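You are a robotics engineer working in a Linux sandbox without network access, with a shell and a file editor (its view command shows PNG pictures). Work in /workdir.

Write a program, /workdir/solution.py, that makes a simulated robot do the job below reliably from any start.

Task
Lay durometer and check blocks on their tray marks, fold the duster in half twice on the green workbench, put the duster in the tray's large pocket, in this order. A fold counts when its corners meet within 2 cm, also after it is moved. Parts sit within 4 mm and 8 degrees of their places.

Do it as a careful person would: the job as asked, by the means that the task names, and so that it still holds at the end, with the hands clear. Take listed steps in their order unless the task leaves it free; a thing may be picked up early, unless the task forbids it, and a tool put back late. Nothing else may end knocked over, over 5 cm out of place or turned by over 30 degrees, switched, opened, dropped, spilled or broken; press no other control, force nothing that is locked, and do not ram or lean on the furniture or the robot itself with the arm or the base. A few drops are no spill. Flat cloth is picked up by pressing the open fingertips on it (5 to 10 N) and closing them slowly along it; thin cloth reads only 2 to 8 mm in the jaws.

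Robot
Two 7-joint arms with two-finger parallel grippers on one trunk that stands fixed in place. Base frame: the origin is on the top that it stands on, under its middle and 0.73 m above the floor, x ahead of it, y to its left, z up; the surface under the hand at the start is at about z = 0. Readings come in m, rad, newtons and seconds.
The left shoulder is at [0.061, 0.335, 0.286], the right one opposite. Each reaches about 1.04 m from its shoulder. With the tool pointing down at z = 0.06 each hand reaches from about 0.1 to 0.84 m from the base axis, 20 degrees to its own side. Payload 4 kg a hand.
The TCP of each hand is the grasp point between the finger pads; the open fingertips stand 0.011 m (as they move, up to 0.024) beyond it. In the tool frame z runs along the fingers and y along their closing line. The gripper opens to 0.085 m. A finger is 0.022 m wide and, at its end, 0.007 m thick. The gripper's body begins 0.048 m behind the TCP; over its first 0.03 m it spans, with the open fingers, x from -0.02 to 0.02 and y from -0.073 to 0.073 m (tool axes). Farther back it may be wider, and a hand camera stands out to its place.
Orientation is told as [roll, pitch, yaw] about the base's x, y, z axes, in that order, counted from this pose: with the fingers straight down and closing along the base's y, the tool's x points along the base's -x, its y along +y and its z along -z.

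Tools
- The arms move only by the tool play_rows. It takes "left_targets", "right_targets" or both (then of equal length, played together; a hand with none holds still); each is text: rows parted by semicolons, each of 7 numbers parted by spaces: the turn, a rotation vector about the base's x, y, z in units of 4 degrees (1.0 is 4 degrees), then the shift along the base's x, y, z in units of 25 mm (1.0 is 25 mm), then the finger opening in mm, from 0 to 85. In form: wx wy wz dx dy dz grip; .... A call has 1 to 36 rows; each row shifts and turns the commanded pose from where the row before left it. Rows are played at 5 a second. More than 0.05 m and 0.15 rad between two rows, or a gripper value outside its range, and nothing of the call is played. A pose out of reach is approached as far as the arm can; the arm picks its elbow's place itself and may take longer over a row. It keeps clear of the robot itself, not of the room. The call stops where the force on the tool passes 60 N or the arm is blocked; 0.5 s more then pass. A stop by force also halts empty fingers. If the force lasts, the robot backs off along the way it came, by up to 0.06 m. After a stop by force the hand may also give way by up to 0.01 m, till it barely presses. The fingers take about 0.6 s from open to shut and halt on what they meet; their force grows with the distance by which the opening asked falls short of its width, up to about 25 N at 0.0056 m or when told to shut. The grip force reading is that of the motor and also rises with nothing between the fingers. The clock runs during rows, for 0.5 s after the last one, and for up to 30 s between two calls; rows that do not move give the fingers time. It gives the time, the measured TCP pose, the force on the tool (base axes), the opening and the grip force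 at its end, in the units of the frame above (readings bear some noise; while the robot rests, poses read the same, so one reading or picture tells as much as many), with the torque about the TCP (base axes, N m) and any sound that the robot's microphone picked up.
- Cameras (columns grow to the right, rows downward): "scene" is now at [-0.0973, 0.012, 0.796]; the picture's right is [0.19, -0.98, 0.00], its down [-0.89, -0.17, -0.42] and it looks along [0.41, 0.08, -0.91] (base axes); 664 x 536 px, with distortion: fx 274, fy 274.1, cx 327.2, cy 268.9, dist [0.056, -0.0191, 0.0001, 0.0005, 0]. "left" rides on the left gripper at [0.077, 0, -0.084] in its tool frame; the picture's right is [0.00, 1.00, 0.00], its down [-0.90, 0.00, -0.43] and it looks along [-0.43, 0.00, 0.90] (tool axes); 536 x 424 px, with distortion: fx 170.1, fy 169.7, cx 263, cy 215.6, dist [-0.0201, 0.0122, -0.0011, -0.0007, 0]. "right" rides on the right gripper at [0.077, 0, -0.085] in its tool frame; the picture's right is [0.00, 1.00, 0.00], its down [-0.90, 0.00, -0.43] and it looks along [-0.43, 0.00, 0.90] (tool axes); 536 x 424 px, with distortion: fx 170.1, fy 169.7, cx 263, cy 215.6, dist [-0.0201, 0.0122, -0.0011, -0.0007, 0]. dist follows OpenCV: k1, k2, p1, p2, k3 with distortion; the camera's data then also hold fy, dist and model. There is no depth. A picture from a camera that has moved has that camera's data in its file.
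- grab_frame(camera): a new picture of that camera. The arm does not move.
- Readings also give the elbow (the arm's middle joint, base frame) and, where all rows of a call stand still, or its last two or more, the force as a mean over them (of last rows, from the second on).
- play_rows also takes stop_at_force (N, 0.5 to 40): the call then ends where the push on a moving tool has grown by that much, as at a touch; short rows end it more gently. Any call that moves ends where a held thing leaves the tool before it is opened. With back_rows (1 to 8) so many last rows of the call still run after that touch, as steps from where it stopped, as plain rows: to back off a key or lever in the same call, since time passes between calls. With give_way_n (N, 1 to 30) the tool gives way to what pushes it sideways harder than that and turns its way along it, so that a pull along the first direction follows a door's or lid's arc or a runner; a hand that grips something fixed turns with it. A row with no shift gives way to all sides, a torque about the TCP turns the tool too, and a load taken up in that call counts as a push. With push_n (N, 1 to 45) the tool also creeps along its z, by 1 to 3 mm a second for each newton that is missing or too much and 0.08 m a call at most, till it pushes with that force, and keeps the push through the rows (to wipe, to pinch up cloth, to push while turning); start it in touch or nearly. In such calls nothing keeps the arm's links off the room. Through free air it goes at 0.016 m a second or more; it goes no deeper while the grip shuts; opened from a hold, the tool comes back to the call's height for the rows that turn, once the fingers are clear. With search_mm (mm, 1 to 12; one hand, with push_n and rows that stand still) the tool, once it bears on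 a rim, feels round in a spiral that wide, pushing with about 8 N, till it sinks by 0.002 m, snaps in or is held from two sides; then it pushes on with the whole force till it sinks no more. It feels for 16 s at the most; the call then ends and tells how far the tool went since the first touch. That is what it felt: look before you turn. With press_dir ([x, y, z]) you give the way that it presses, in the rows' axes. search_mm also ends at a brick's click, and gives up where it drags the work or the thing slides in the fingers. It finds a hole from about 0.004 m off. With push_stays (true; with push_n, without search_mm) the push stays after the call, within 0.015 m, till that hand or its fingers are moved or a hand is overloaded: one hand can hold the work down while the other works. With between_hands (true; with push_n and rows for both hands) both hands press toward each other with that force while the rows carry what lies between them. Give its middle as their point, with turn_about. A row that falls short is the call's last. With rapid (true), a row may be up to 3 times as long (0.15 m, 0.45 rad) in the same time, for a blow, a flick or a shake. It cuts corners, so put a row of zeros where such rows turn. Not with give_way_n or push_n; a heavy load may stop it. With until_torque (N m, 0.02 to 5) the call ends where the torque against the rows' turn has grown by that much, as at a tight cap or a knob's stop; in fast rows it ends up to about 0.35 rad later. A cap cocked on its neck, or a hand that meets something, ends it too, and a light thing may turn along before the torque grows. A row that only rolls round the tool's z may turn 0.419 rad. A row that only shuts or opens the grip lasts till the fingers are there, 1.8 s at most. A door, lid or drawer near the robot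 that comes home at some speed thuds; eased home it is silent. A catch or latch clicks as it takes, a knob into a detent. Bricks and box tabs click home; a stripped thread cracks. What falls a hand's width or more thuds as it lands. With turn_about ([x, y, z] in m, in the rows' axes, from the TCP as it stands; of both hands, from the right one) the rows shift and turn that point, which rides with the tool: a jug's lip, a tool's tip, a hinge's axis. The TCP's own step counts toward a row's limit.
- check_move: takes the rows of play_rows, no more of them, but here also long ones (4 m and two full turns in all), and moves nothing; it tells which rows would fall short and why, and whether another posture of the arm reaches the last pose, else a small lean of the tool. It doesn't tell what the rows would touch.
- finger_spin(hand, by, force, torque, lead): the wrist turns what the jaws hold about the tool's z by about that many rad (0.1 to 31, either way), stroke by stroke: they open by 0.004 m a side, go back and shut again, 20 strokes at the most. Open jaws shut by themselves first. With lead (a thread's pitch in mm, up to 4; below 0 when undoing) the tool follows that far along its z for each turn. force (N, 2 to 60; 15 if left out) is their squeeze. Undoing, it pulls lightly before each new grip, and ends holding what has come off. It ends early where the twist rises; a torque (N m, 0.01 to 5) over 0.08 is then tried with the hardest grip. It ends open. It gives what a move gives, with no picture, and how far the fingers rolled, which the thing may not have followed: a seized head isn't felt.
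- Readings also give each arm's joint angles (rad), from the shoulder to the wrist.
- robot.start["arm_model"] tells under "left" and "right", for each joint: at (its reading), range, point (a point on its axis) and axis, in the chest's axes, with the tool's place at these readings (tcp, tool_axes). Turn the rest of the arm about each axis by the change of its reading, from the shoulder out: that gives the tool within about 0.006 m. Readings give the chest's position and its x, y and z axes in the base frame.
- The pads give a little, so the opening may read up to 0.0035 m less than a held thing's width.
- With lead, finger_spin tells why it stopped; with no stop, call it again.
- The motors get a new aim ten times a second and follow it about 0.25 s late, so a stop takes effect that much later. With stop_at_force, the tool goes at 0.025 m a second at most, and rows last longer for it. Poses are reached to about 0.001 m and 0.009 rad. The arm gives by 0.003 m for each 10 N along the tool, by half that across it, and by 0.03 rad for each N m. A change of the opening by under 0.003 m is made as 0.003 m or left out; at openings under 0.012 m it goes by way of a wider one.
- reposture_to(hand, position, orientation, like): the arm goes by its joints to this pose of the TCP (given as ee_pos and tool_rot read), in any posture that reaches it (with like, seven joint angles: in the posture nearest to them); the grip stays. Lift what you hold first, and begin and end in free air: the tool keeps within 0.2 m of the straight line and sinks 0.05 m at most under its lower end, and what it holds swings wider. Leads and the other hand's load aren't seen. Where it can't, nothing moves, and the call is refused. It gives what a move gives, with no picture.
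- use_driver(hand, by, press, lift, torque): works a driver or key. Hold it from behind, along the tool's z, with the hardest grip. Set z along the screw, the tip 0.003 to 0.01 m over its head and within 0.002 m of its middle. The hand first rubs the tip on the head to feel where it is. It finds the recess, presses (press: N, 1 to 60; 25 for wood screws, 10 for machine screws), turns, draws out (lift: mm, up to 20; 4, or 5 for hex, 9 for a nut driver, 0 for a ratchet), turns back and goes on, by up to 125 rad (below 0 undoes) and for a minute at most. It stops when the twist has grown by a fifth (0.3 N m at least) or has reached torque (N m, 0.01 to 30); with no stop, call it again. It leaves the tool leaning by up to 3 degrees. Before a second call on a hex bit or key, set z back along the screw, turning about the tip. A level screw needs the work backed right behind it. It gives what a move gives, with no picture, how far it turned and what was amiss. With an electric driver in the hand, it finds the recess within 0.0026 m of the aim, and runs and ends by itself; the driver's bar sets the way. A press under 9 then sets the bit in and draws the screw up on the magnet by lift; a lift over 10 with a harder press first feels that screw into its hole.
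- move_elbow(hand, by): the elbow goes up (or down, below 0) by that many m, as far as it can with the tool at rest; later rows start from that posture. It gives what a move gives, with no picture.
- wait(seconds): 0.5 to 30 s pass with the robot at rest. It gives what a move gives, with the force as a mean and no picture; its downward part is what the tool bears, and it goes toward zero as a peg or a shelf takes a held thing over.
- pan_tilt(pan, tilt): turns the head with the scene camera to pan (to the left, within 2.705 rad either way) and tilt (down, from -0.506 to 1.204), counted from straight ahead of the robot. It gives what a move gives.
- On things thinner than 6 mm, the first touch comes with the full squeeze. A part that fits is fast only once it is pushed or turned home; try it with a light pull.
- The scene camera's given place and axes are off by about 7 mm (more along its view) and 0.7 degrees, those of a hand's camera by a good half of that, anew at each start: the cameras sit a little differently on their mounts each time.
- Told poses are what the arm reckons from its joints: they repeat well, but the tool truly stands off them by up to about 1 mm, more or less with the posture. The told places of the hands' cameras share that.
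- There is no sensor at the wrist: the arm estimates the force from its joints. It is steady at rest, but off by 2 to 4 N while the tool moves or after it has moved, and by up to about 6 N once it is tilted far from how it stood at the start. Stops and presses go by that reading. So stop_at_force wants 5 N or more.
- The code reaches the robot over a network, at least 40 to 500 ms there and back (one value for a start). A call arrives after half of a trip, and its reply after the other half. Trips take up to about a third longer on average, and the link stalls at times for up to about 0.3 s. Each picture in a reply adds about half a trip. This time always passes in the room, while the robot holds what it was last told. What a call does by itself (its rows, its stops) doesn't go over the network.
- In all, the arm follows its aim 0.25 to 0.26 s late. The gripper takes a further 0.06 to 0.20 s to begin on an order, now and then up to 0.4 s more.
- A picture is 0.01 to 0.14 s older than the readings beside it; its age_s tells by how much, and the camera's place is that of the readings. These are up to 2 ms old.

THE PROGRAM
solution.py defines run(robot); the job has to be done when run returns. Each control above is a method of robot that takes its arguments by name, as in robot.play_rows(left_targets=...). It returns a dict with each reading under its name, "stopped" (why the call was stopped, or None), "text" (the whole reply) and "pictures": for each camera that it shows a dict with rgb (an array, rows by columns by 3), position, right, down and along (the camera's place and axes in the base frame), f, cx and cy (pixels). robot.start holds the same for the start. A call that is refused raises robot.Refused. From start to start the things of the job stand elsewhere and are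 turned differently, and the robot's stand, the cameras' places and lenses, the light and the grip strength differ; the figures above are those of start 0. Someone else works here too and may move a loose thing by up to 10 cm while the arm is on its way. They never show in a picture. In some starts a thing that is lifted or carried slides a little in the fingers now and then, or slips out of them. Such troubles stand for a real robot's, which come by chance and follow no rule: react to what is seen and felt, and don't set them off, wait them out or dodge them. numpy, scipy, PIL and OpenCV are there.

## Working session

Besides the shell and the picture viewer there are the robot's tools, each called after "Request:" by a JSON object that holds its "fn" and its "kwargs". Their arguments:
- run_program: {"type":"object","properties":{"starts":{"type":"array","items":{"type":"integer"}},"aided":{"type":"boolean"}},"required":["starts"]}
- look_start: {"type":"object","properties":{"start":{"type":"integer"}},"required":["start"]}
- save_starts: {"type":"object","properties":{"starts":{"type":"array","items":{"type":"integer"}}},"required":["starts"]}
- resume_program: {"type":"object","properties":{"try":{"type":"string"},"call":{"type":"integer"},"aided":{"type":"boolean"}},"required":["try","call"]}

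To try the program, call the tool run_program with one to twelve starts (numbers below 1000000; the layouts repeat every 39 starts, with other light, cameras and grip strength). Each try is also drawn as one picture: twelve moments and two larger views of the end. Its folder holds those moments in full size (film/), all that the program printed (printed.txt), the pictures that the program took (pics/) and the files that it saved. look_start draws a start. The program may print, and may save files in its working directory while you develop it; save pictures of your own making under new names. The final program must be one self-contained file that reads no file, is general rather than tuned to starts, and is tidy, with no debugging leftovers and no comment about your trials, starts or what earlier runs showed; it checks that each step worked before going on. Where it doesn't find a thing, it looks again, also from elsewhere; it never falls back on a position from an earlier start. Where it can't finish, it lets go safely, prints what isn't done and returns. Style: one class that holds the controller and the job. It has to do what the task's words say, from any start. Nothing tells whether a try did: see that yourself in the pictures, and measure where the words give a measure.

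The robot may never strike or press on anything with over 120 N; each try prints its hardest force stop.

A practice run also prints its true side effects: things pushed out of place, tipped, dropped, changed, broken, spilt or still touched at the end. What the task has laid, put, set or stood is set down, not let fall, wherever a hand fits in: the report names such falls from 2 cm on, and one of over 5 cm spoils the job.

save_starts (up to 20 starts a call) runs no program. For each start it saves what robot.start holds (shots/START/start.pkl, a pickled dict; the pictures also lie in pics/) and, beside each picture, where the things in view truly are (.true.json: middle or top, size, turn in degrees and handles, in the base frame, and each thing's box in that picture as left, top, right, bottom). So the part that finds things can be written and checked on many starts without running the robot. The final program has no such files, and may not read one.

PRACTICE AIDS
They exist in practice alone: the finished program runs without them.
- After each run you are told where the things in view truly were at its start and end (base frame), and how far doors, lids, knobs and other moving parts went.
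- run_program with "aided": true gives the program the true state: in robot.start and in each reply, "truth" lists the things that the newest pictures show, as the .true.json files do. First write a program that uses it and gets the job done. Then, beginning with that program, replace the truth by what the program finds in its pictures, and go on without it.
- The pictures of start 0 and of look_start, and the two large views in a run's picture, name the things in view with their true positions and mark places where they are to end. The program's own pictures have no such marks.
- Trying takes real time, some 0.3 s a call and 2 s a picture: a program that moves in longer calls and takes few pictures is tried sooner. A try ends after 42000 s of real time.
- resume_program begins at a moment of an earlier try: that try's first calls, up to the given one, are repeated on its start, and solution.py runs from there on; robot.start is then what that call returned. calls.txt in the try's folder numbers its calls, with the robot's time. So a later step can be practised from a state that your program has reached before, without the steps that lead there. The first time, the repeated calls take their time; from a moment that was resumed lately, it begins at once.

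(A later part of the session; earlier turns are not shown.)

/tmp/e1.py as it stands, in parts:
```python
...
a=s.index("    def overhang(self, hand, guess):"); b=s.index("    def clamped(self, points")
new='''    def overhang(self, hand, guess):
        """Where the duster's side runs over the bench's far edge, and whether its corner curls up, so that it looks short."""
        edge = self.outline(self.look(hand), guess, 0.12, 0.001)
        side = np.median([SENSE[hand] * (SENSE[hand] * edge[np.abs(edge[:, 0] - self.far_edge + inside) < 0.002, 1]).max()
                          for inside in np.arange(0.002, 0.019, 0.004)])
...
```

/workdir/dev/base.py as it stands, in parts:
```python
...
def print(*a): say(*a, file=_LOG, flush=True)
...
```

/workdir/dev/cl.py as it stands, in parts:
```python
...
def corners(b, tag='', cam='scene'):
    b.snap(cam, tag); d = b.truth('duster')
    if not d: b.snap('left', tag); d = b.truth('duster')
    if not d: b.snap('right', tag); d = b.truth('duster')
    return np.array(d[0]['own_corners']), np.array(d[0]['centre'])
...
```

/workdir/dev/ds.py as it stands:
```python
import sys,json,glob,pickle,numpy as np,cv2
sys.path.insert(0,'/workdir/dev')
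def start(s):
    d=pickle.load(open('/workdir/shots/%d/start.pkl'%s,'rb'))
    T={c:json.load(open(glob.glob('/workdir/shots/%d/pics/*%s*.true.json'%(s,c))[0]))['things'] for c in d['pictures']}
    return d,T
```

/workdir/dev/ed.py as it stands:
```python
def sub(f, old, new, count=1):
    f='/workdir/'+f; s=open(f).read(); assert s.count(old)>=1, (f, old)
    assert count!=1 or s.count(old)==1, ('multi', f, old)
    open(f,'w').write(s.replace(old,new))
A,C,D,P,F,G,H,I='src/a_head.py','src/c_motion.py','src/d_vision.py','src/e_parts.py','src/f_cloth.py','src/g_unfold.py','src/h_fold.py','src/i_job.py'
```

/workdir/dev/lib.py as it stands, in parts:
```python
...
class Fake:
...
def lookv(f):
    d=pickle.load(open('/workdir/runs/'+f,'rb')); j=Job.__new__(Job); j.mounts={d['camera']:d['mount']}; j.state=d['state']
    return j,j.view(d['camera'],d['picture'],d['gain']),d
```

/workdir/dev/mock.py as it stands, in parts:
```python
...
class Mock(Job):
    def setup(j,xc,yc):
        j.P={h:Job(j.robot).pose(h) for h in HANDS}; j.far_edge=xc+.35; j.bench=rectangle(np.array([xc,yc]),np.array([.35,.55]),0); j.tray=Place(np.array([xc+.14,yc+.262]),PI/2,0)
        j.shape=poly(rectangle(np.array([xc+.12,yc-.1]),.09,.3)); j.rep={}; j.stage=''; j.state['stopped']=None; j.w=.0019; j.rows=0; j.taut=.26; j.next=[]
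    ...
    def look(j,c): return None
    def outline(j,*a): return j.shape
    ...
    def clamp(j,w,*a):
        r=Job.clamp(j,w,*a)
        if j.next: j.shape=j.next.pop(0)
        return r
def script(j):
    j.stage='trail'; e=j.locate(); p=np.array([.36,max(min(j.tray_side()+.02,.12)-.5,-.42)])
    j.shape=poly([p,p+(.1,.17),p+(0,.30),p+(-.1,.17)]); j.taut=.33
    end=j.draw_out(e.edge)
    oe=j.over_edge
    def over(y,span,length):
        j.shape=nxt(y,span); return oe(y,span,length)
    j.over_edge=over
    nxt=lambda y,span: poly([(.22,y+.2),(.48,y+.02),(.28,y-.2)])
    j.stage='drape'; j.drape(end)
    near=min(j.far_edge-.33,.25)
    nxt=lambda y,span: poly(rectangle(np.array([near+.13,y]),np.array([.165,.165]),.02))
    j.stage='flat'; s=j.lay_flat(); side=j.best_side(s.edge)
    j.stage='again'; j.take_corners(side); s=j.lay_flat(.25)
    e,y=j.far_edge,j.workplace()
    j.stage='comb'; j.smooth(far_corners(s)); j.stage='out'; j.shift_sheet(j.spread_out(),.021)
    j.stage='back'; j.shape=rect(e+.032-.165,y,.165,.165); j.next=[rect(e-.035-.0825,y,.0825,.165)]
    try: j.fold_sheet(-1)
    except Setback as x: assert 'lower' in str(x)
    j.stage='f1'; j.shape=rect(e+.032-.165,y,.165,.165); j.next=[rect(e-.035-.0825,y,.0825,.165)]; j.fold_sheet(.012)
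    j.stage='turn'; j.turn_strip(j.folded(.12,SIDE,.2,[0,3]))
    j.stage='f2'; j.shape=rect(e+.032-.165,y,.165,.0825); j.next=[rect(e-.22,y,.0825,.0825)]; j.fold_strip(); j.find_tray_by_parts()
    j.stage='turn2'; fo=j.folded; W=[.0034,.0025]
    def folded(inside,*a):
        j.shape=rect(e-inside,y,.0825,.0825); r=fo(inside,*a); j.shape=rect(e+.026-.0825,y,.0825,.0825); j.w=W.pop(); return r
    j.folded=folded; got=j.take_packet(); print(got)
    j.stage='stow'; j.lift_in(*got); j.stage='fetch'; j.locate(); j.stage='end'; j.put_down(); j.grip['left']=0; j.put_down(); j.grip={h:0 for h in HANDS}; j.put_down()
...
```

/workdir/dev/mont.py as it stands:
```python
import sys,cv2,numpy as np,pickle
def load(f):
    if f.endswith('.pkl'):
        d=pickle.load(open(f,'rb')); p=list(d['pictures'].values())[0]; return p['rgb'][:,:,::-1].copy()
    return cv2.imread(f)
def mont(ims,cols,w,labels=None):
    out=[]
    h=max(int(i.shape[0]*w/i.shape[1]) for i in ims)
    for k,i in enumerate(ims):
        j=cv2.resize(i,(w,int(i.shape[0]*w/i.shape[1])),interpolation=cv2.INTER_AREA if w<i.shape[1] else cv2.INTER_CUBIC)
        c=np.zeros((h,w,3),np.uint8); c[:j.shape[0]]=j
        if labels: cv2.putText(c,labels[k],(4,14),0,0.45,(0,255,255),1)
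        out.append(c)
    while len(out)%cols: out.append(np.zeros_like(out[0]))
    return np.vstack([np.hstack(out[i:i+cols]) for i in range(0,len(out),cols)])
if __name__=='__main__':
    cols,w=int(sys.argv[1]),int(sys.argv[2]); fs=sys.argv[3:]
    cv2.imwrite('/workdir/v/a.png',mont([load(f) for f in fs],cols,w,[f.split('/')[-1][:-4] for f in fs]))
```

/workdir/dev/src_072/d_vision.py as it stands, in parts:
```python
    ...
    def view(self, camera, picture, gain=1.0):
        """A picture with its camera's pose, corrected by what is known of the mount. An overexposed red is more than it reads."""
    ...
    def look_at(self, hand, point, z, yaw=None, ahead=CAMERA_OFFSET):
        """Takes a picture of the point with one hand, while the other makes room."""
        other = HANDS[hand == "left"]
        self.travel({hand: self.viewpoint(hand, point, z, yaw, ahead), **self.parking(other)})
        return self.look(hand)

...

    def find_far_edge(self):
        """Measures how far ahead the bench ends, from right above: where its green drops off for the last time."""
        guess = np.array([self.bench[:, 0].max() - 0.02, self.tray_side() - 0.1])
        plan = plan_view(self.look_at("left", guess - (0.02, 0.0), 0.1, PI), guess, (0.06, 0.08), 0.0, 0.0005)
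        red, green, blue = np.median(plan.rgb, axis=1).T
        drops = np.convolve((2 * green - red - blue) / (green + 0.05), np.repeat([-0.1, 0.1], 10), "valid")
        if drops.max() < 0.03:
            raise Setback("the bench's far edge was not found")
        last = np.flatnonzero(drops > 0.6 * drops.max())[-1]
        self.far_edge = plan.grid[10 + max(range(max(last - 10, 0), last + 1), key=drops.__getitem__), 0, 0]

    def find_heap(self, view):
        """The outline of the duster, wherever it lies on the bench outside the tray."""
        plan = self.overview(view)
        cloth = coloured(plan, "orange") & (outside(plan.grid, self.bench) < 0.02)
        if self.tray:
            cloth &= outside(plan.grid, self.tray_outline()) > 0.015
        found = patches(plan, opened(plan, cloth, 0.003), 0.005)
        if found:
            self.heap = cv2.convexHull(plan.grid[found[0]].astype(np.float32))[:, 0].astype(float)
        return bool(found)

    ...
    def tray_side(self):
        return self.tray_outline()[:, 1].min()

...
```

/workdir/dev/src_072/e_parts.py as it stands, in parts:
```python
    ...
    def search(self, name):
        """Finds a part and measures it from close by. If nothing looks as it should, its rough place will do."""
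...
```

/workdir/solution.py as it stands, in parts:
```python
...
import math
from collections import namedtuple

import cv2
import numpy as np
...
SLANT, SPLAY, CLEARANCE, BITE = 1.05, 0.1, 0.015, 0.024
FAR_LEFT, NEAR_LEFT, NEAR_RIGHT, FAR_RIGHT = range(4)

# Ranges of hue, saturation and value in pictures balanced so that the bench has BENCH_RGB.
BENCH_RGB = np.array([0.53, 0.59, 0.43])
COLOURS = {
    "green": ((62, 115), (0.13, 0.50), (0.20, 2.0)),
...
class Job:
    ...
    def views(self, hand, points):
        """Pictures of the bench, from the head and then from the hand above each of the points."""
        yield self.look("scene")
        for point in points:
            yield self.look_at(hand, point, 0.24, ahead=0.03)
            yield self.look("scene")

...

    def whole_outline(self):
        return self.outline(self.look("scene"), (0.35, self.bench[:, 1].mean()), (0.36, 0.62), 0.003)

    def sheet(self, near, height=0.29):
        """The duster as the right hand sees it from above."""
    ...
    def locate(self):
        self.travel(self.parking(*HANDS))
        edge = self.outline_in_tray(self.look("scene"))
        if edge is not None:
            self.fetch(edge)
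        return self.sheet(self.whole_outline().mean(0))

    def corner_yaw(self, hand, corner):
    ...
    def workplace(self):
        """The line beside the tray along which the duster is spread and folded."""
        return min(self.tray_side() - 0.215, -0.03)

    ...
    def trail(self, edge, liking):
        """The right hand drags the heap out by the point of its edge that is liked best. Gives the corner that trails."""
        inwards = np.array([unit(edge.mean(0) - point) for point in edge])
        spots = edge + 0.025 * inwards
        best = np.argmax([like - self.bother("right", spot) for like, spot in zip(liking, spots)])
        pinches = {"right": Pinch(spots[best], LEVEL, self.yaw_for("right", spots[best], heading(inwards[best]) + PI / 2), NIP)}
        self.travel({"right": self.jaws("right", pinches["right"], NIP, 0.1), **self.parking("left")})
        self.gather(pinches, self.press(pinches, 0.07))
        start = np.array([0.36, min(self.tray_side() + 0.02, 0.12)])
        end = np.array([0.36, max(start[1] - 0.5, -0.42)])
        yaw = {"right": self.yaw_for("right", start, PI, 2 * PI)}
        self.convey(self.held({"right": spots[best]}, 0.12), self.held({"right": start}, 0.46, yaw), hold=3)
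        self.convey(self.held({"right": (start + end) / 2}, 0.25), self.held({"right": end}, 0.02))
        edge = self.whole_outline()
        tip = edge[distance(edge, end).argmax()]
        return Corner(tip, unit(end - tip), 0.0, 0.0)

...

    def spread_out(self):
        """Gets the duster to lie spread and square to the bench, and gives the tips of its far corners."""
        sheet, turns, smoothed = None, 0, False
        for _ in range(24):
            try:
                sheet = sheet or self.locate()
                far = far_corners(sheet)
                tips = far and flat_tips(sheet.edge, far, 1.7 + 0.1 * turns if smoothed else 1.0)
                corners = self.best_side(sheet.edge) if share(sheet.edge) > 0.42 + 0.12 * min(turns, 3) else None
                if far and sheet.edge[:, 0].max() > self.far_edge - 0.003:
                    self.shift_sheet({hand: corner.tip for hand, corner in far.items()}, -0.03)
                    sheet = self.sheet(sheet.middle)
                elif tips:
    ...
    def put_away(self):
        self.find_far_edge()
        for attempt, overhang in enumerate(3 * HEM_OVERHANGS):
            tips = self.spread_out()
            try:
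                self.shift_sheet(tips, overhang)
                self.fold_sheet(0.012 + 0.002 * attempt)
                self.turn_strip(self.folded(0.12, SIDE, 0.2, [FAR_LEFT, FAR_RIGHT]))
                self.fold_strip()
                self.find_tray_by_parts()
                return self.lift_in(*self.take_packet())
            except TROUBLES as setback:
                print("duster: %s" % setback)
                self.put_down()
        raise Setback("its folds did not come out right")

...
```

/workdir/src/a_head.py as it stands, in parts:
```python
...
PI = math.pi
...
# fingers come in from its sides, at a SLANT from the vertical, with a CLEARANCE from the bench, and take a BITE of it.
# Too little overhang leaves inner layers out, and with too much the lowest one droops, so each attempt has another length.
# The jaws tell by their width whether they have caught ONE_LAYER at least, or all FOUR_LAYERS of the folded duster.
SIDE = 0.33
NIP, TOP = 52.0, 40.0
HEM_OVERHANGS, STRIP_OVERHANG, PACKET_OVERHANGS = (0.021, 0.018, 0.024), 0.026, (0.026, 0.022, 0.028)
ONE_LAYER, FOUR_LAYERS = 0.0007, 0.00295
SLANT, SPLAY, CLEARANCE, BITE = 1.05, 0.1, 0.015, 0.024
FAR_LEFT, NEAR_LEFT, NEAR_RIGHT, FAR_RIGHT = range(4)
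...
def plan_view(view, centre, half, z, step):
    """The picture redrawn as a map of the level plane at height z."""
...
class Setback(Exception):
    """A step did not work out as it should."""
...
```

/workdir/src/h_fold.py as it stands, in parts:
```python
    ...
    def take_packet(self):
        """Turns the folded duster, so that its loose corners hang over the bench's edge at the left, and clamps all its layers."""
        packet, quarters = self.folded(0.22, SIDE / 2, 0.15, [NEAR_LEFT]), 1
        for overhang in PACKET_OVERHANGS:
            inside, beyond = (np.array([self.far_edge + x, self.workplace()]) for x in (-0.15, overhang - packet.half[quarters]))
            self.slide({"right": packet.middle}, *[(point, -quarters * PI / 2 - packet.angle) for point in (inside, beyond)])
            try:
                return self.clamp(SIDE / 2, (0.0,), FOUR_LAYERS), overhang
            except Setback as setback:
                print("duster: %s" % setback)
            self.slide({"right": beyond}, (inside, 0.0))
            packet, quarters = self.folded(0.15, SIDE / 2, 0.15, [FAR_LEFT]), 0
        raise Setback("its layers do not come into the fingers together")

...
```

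```bash
cd /workdir/dev; cat lib.py | sed -n 1,40p; cat > t91.py <<'E'
from lib import *
ims=[];lab=[]
for f in ('074_start3008/look_041.pkl','074_start3034/look_041.pkl'):
    j,v,d=lookv(f); print(f,d['camera'],v.place.round(3))
    ims.append(d['picture']['rgb'][:,:,::-1].copy()); lab.append(f[:14])
j,v,d=lookv('074_start3008/look_041.pkl')
plan=plan_view(v,(0.57,v.place[1]),(0.09,0.08),0.0,0.0005); red,green,blue=np.median(plan.rgb,axis=1).T
for k in range(0,360,8): print('%.3f'%plan.grid[k,0,0],'%.2f %.2f %.2f  %.3f'%(red[k],green[k],blue[k],(2*green[k]-red[k]-blue[k])/(green[k]+.05)),plan.seen[k].mean().round(2))
cv2.imwrite('/workdir/v/a.png',mont(ims,2,536,lab))
E
python t91.py
```

```text
import sys,glob,json,os,pickle
import numpy as np,cv2
np.set_printoptions(precision=4,suppress=True,linewidth=200)
src=''.join(open(f).read() for f in sorted(glob.glob('/workdir/src/[a-y]_*.py')))
exec(compile(src,'sol','exec'),globals())
sys.path.insert(0,'/workdir/dev')
from ds import start
from mont import mont
class Fake:
    def __init__(s,d): s.start=d
def job(s):
    d,T=start(s); return Job(Fake(d)),d,T
def loadpic(f):
    p=json.load(open(f[:-4]+'.json')); p['rgb']=cv2.imread(f)[:,:,::-1]; return p
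def bgr(x): return (np.clip(x,0,1)[:,:,::-1]*255).astype(np.uint8)
def lookv(f):
    d=pickle.load(open('/workdir/runs/'+f,'rb')); j=Job.__new__(Job); j.mounts={d['camera']:d['mount']}; j.state=d['state']
    return j,j.view(d['camera'],d['picture'],d['gain']),d
074_start3008/look_041.pkl left [0.541 0.163 0.175]
074_start3034/look_041.pkl scene [-0.104  0.017  0.792]
0.480 0.51 0.59 0.45  0.347 1.0
0.484 0.56 0.64 0.49  0.336 1.0
0.488 0.59 0.67 0.51  0.339 1.0
0.492 0.61 0.69 0.52  0.326 1.0
0.496 0.62 0.70 0.53  0.324 1.0
0.500 0.64 0.72 0.54  0.323 1.0
0.504 0.64 0.71 0.55  0.312 1.0
0.508 0.65 0.72 0.55  0.312 1.0
0.512 0.65 0.71 0.55  0.306 1.0
0.516 0.65 0.72 0.55  0.308 1.0
0.520 0.63 0.70 0.54  0.313 1.0
0.524 0.63 0.69 0.54  0.302 1.0
0.528 0.63 0.69 0.53  0.303 1.0
0.532 0.63 0.70 0.54  0.305 1.0
0.536 0.63 0.70 0.54  0.305 1.0
0.540 0.63 0.70 0.54  0.311 1.0
0.544 0.62 0.70 0.55  0.303 1.0
0.548 0.66 0.73 0.57  0.302 1.0
0.552 0.69 0.76 0.59  0.289 1.0
0.556 0.70 0.77 0.61  0.270 1.0
0.560 0.71 0.78 0.62  0.269 1.0
0.564 0.70 0.77 0.61  0.281 1.0
0.568 0.59 0.66 0.53  0.288 1.0
0.572 0.61 0.63 0.53  0.176 1.0
0.576 0.60 0.62 0.52  0.172 1.0
0.580 0.60 0.62 0.52  0.165 1.0
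0.584 0.60 0.62 0.53  0.165 1.0
0.588 0.59 0.61 0.52  0.167 1.0
0.592 0.59 0.61 0.52  0.170 1.0
0.596 0.59 0.61 0.53  0.166 1.0
0.600 0.59 0.61 0.52  0.176 1.0
0.604 0.58 0.61 0.52  0.173 1.0
0.608 0.58 0.61 0.51  0.178 1.0
0.612 0.58 0.61 0.52  0.176 1.0
0.616 0.58 0.60 0.51  0.174 1.0
0.620 0.56 0.58 0.49  0.176 1.0
0.624 0.56 0.58 0.49  0.178 1.0
0.628 0.00 0.00 0.00  0.000 0.0
0.632 0.00 0.00 0.00  0.000 0.0
0.636 0.00 0.00 0.00  0.000 0.0
0.640 0.00 0.00 0.00  0.000 0.0
0.644 0.00 0.00 0.00  0.000 0.0
0.648 0.00 0.00 0.00  0.000 0.0
0.652 0.00 0.00 0.00  0.000 0.0
0.656 0.00 0.00 0.00  0.000 0.0
```

View /workdir/v/a.png

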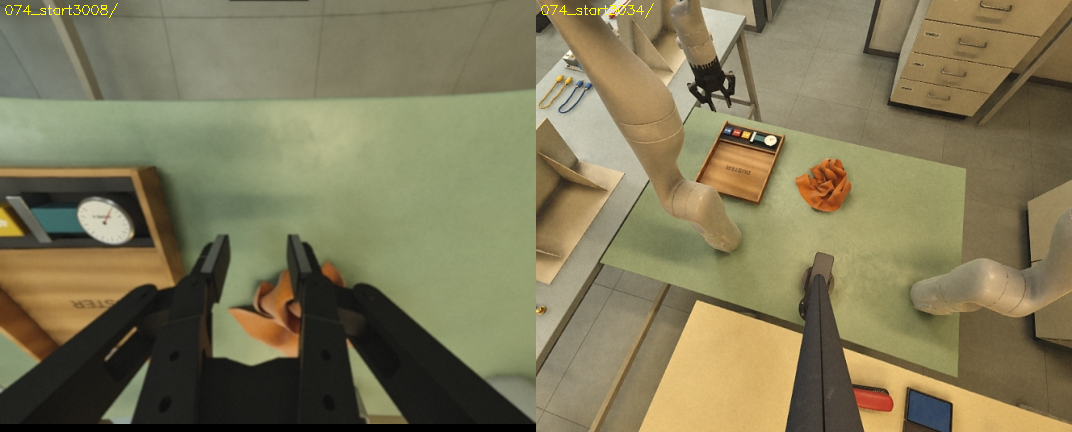

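```bash
cd /workdir/dev; python - <<'E'
from ed import *
s=open('/workdir/'+D).read()
a=s.index('    def find_far_edge'); b=s.index('    def find_heap')
s=s[:a]+'''    def bench_end(self, view, guess):
        """How far ahead the bench's green drops off for the last time, or None."""
        plan = plan_view(view, guess, (0.06, 0.08), 0.0, 0.0005)
        rows = plan.seen.all(1)
        red, green, blue = np.median(plan.rgb[rows], axis=1).T
        drops = np.convolve((2 * green - red - blue) / (green + 0.05), np.repeat([-0.1, 0.1], 10), "valid")
        if drops.max() < 0.03:
            return None
        last = np.flatnonzero(drops > 0.6 * drops.max())[-1]
        return plan.grid[rows][10 + max(range(max(last - 10, 0), last + 1), key=drops.__getitem__), 0, 0]

    def find_far_edge(self):
        """Measures how far ahead the bench ends, from right above, until two views agree."""
        guess, ends = np.array([self.bench[:, 0].max() - 0.02, self.tray_side() - 0.1]), []
        for back, aside, height in ((0.02, 0.0, 0.1), (0.0, 0.0, 0.13), (0.03, 0.04, 0.15), (-0.01, 0.08, 0.1)):
            end = self.bench_end(self.look_at("left", guess - (back, aside), height, PI), guess - (0.0, aside))
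            for other in ends if end else []:
                if abs(end - other) < 0.003:
                    self.far_edge = (end + other) / 2
                    return
            ends += [end] if end else []
        raise Setback("the bench's far edge was not found")

'''+s[b:]
open('/workdir/'+D,'w').write(s)
sub(A,'''# Too little overhang leaves inner layers out, and with too much the lowest one droops, so each attempt has another length.
# The jaws tell by their width whether they have caught ONE_LAYER at least, or all FOUR_LAYERS of the folded duster.
''','''# Too little overhang leaves inner layers out, and with too much the lowest one droops, so each attempt has another length.
# The jaws tell by their width whether they have caught ONE_LAYER at least, or all FOUR_LAYERS of the folded duster. They
# read it coarsely, so a doubtful width will do from the second attempt on.
''')
sub(A,'''(0.026, 0.022, 0.028)
ONE_LAYER, FOUR_LAYERS = 0.0007, 0.00295
''','''(0.026, 0.024, 0.028)
ONE_LAYER, FOUR_LAYERS = 0.0007, (0.00295, 0.00255, 0.00255)
''')
sub(H,"for overhang in PACKET_OVERHANGS:","for overhang, thickness in zip(PACKET_OVERHANGS, FOUR_LAYERS):")
sub(H,"self.clamp(SIDE / 2, (0.0,), FOUR_LAYERS)","self.clamp(SIDE / 2, (0.003,), thickness)")
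E
cat > t92.py <<'E'
from lib import *
import re
for f in sorted(glob.glob('/workdir/runs/0[4-7]*/log.txt')):
    run=f.split('/')[3]; L=open(f).read(); m=re.search(r'find_far_edge \[\] -> None ([\d.]+) \[([\d.]+)\]\n.*?view(\d+)',L,re.S)
    if not m: continue
    for n in range(int(m[3]),int(m[3])-4,-1):
        try: j,v,d=lookv('%s/look_%03d.pkl'%(run,n))
        except Exception: continue
        if d['camera']=='left':
            out=[]
            for dx in (-0.035,-0.02,0.0,0.02):
                e=j.bench_end(v,np.array([v.place[0]+.02+dx+.02,v.place[1]])); out.append('%.1f'%(1000*(e-float(m[2]))) if e else None)
            print(run,n,'cam-edge %.3f'%(v.place[0]-float(m[2])),'old %.1f'%(1000*(float(m[1])-float(m[2]))),out); break
E
python t92.py; grep -E "checked|peek (scooped|landed)" ../runs/074_start3034/log.txt | sed -E 's/ F\[[^]]*\]//g; s/gaps.*max/max/' | cut -c1-170;  grep -E "checked|peek (scooped|landed)" ../runs/074_start3041/log.txt | sed -E 's/ F\[[^]]*\]//g; s/gaps.*max/max/' | cut -c1-170
```

```text
052_start114 45 cam-edge -0.023 old 1.0 ['1.0', '1.0', '1.0', '1.0']
052_start40 96 cam-edge -0.046 old 1.0 ['0.8', '0.8', '0.8', '0.8']
052_start58 37 cam-edge -0.025 old 0.5 ['0.9', '0.9', '0.9', '0.9']
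052_start81 41 cam-edge -0.027 old 0.5 ['0.5', '0.5', '0.5', '0.5']
052_start86 48 cam-edge -0.045 old 1.0 ['1.3', '1.3', '1.3', '1.3']
053_start114 61 cam-edge -0.022 old 1.5 ['1.4', '1.4', '1.4', '1.4']
053_start43 41 cam-edge -0.039 old 0.5 ['0.4', '0.4', '0.4', '0.4']
053_start58 44 cam-edge -0.025 old 0.5 ['0.2', '0.2', '0.2', '0.2']
053_start86 47 cam-edge -0.047 old 0.0 ['-0.0', '-0.0', '-0.0', '-0.0']
054_start120 43 cam-edge -0.023 old 1.5 ['1.5', '1.5', '1.5', '1.5']
054_start127 46 cam-edge -0.025 old 0.5 ['0.4', '0.4', '0.4', '0.4']
054_start141 41 cam-edge -0.017 old 0.5 ['0.8', '0.8', '0.8', '0.8']
054_start154 43 cam-edge -0.034 old -0.5 ['-0.5', '-0.5', '-0.5', '-0.5']
054_start20 57 cam-edge -0.038 old -0.5 ['-0.2', '-0.2', '-0.2', '-0.2']
054_start33 43 cam-edge -0.050 old 1.0 ['0.9', '0.9', '0.9', '0.9']
074_start2035 46 cam-edge 0.000 old 0.5 ['0.4', '0.4', '0.4', None]
074_start2053 69 cam-edge -0.042 old 1.0 ['0.9', '0.9', '0.9', '0.9']
074_start2061 52 cam-edge -0.038 old 1.5 ['1.4', '1.4', '1.4', '1.4']
074_start3004 39 cam-edge -0.038 old 0.5 ['0.4', '0.4', '0.4', '0.4']
074_start3008 41 cam-edge -0.029 old 54.0 ['-0.3', '-0.3', '-0.3', '-0.3']
074_start3015 39 cam-edge -0.027 old 1.0 ['1.1', '1.1', '1.1', '1.1']
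074_start3022 40 cam-edge -0.032 old 0.0 ['0.3', '0.3', '0.3', '0.3']
074_start3026 43 cam-edge -0.018 old 0.5 ['0.3', '0.3', '0.3', '0.3']
074_start3030 50 cam-edge -0.042 old 1.0 ['0.9', '0.9', '0.9', '0.9']
074_start3034 39 cam-edge -0.049 old 0.5 ['0.6', '0.6', '0.6', '0.6']
074_start3038 41 cam-edge -0.028 old 0.5 ['0.7', '0.7', '0.7', '0.7']
074_start3041 41 cam-edge -0.032 old 1.0 ['1.1', '1.1', '1.1', '1.1']
340 peek scooped view53 (581 -190 10) (589 133 18) (356 115 2) (330 -185 3) open 0.84 top 0.023  max 0 l(593 121 12) w1.6 r(588 -193 12) w1.6
354 peek landed view56 (515 -169 24) (510 144 36) (515 149 1) (523 -178 6) open 0.5 top 0.036  max 35 l(518 133 27) w1.6 r(524 -171 27) w1.6
360 checked S((439 -17) (166 336) a2 b(5 2 2 4) E0.51) crease 1.4 view57 (525 -174 6) (516 151 1) (516 149 1) (523 -178 6) open 0.52 top 0.01  max 4
381 peek scooped view60 (589 49 14) (263 54 1) (265 53 1) (593 46 11) open 0.52 top 0.017  max 5 l(589 49 14) w2.4 r(587 -110 16) w2.4
389 peek landed view63 (283 42 33) (262 55 1) (265 55 1) (274 38 32) open 0.25 top 0.036  max 40 l(282 40 32) w2.4 r(277 -96 33) w2.4
404 checked S((338 -31) (169 168) a-4 b(0 4 4 1) E0.26) crease 2.3 view65 (264 58 3) (263 57 1) (266 55 1) (264 52 15) open 0.26 top 0.015  max 14
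425 peek scooped view68 (604 45 17) (605 46 15) (577 39 10) (601 46 18) open 0.25 top 0.019  max 29 l(588 46 16) w3.5 r(589 -109 15) w4.5
438 peek landed view75 (394 458 41) (392 460 40) (367 457 32) (390 458 42) open 0.23 top 0.042  max 28 l(377 460 40) w3.5 r(378 324 40) w4.5
448 checked S((319 394) (164 161) a-0 b(8 5 3 5) E0.24) crease 2.3 view76 (401 470 12) (403 469 9) (374 470 9) (396 470 18) open 0.24 top 0.031  max 29
432 peek scooped view61 (582 113 13) (585 -210 11) (272 -206 19) (292 89 26) open 0.96 top 0.026  max 0 l(589 113 13) w1.6 r(588 -211 12) w1.6
448 peek landed view64 (514 103 27) (518 -206 26) (518 -214 1) (518 107 7) open 0.49 top 0.027  max 26 l(522 103 28) w1.6 r(522 -207 27) w1.6
456 checked S((440 -50) (166 335) a-0 b(4 3 1 2) E0.51) crease 2.2 view65 (523 110 6) (522 -213 8) (518 -214 1) (519 108 5) open 0.5 top 0.012  max 8
478 peek scooped view68 (268 36 6) (593 32 18) (591 29 15) (271 32 5) open 0.51 top 0.018  max 5 l(588 30 16) w2.4 r(589 -124 16) w2.4
486 peek landed view71 (266 35 4) (283 23 36) (279 19 33) (268 33 3) open 0.25 top 0.037  max 38 l(286 21 32) w2.9 r(283 -114 32) w1.9
501 checked S((340 -44) (168 169) a-1 b(1 5 4 1) E0.26) crease 3.1 view73 (264 37 3) (260 38 2) (263 34 12) (266 35 2) open 0.26 top 0.017  max 11
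523 peek scooped view76 (591 31 14) (600 31 14) (601 26 15) (586 10 1) open 0.27 top 0.016  max 28 l(588 31 15) w4.0 r(588 -127 12) w7.2
538 peek landed view83 (381 363 40) (388 361 41) (390 358 38) (377 351 19) open 0.23 top 0.043  max 26 l(377 362 40) w3.6 r(377 225 42) w4.8
547 checked S((321 296) (162 164) a1 b(11 4 3 2) E0.24) crease 1.7 view84 (396 373 9) (396 374 9) (397 369 21) (384 355 9) open 0.25 top 0.021  max 22
```

```bash
cd /workdir/dev; python - <<'E'
from ed import *
sub(D,'''            for other in ends if end else []:
                if abs(end - other) < 0.003:
                    self.far_edge = (end + other) / 2
                    return
            ends += [end] if end else []
''','''            if end is None:
                continue
            for other in ends:
                if abs(end - other) < 0.003:
                    self.far_edge = (end + other) / 2
                    return
            ends.append(end)
''')
sub(F,'''    def whole_outline(self):
        return self.outline(self.look("scene"), (0.35''','''    def whole_outline(self, view):
        return self.outline(view, (0.35''')
sub(F,'''        return self.sheet(self.whole_outline().mean(0))
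''','''        for view in self.views("right", [np.array([0.35, self.workplace() - aside]) for aside in (0.0, 0.25)]):
            with suppress(Setback):
                return self.sheet(self.whole_outline(view).mean(0))
        raise Setback("it is not in sight")
''')
sub(G,"edge = self.whole_outline()",'edge = self.whole_outline(self.look("scene"))')
sub(A,"from collections import namedtuple\n","from collections import namedtuple\nfrom contextlib import suppress\n")
sub(G,'''    def spread_out(self):
        """Gets the duster to lie spread and square to the bench, and gives the tips of its far corners."""
''','''    def spread_out(self, until):
        """Gets the duster to lie spread and square to the bench, by this time at the latest. Gives the tips of its far corners."""
''')
sub(G,'''        for _ in range(24):
''','''        while self.state["t"] < until:
''')
sub(I,'''        self.find_far_edge()
''','''        self.find_far_edge()
        until = self.state["t"] + PATIENCE
''')
sub(I,"self.spread_out()","self.spread_out(until)")
sub(A,'''FAR_LEFT, NEAR_LEFT, NEAR_RIGHT, FAR_RIGHT = range(4)
''','''FAR_LEFT, NEAR_LEFT, NEAR_RIGHT, FAR_RIGHT = range(4)

# For so many seconds the work on the duster is begun anew when it goes wrong.
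PATIENCE = 1100.0
''')
s=open('mock.py').read().replace('j.spread_out()','j.spread_out(1e9)'); open('mock.py','w').write(s)
E
grep -n '"t"' ../src/*.py; python -c "
import pickle,glob
d=pickle.load(open(sorted(glob.glob('/workdir/shots/*/start.pkl'))[0],'rb')); print(d['t'])"
python mock.py 2>&1 | cut -c1-100 | tail -8
cd ..; cat src/[a-y]_*.py > solution.py; python -m py_compile solution.py; rm -rf __pycache__; awk 'length>132' solution.py; python -m pyflakes solution.py 2>&1 | head; grep -n "whole_outline\|raise_elbow\|turn_packet\|PACKET_OVERHANG\b" solution.py; rm -rf dev/src_075; cp -r src dev/src_075
```

```text
../src/g_unfold.py:97:        while self.state["t"] < until:
../src/i_job.py:6:        until = self.state["t"] + PATIENCE
0.0
duster: its corners were not caught
(Clamp(y=np.float64(-0.19453500774996124), span=np.float64(0.11402174956875226)), 0.024)
0.17 -0.117 t 346.4
    trail r:0.10/1.2 | drape l:0.10/1.6 r:0.02/1.4 | flat l:0.20/1.6 r:0.44/2.0 | again l:0.20/1.3 r
duster: its corners were not caught
(Clamp(y=np.float64(-0.24453500774996126), span=np.float64(0.11402174956875231)), 0.024)
0.22 -0.167 t 347.2
    trail r:0.08/1.3 | drape l:0.30/1.5 r:0.00/1.4 | flat l:0.40/1.5 r:0.26/2.2 | again l:0.40/1.3 r
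python3.13: No module named pyflakes
1225:    def whole_outline(self, view):
1245:                return self.sheet(self.whole_outline(view).mean(0))
1432:        edge = self.whole_outline(self.look("scene"))
```

```bash
cd /workdir/dev; cat > t93.py <<'E'
# find_far_edge's control flow, and the reach of its viewpoints, on the mock
from mock import *
for xc,yc in [(.17,.133),(.27,.133),(.27,-.117),(.17,-.117),(.22,-.167),(.27,-.167)]:
    d,T=start(0); j=Mock(Fake(d)); j.setup(xc,yc); j.stage='edge'; E=[.5712,None,.62,.5705]; j.bench_end=lambda v,g: E.pop(0)
    j.find_far_edge(); print(xc,yc,j.far_edge,{h:np.round(r[:3],3).tolist() for h,r in j.rep['edge'].items()})
E
python t93.py
```

```text
0.17 0.133 0.5708500000000001 {'l': [0.0, 0.0, 0.932]}
0.27 0.133 0.5708500000000001 {'l': [0.0, 0.0, 0.829]}
0.27 -0.117 0.5708500000000001 {'l': [0.0, 0.0, 1.161]}
0.17 -0.117 0.5708500000000001 {'l': [0.0, 0.0, 1.29]}
0.22 -0.167 0.5708500000000001 {'l': [0.0, 0.0, 1.273]}
0.27 -0.167 0.5708500000000001 {'l': [0.1, 0.0, 1.213]}
```

```bash
cd /workdir; cat src/[a-y]_*.py | diff - solution.py && echo same; python -m py_compile solution.py && echo ok; rm -rf __pycache__; wc solution.py; grep -n "open(\|truth\|imwrite\|pickle" solution.py | head
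```

```text
same
ok
 1742 11547 98080 solution.py
```

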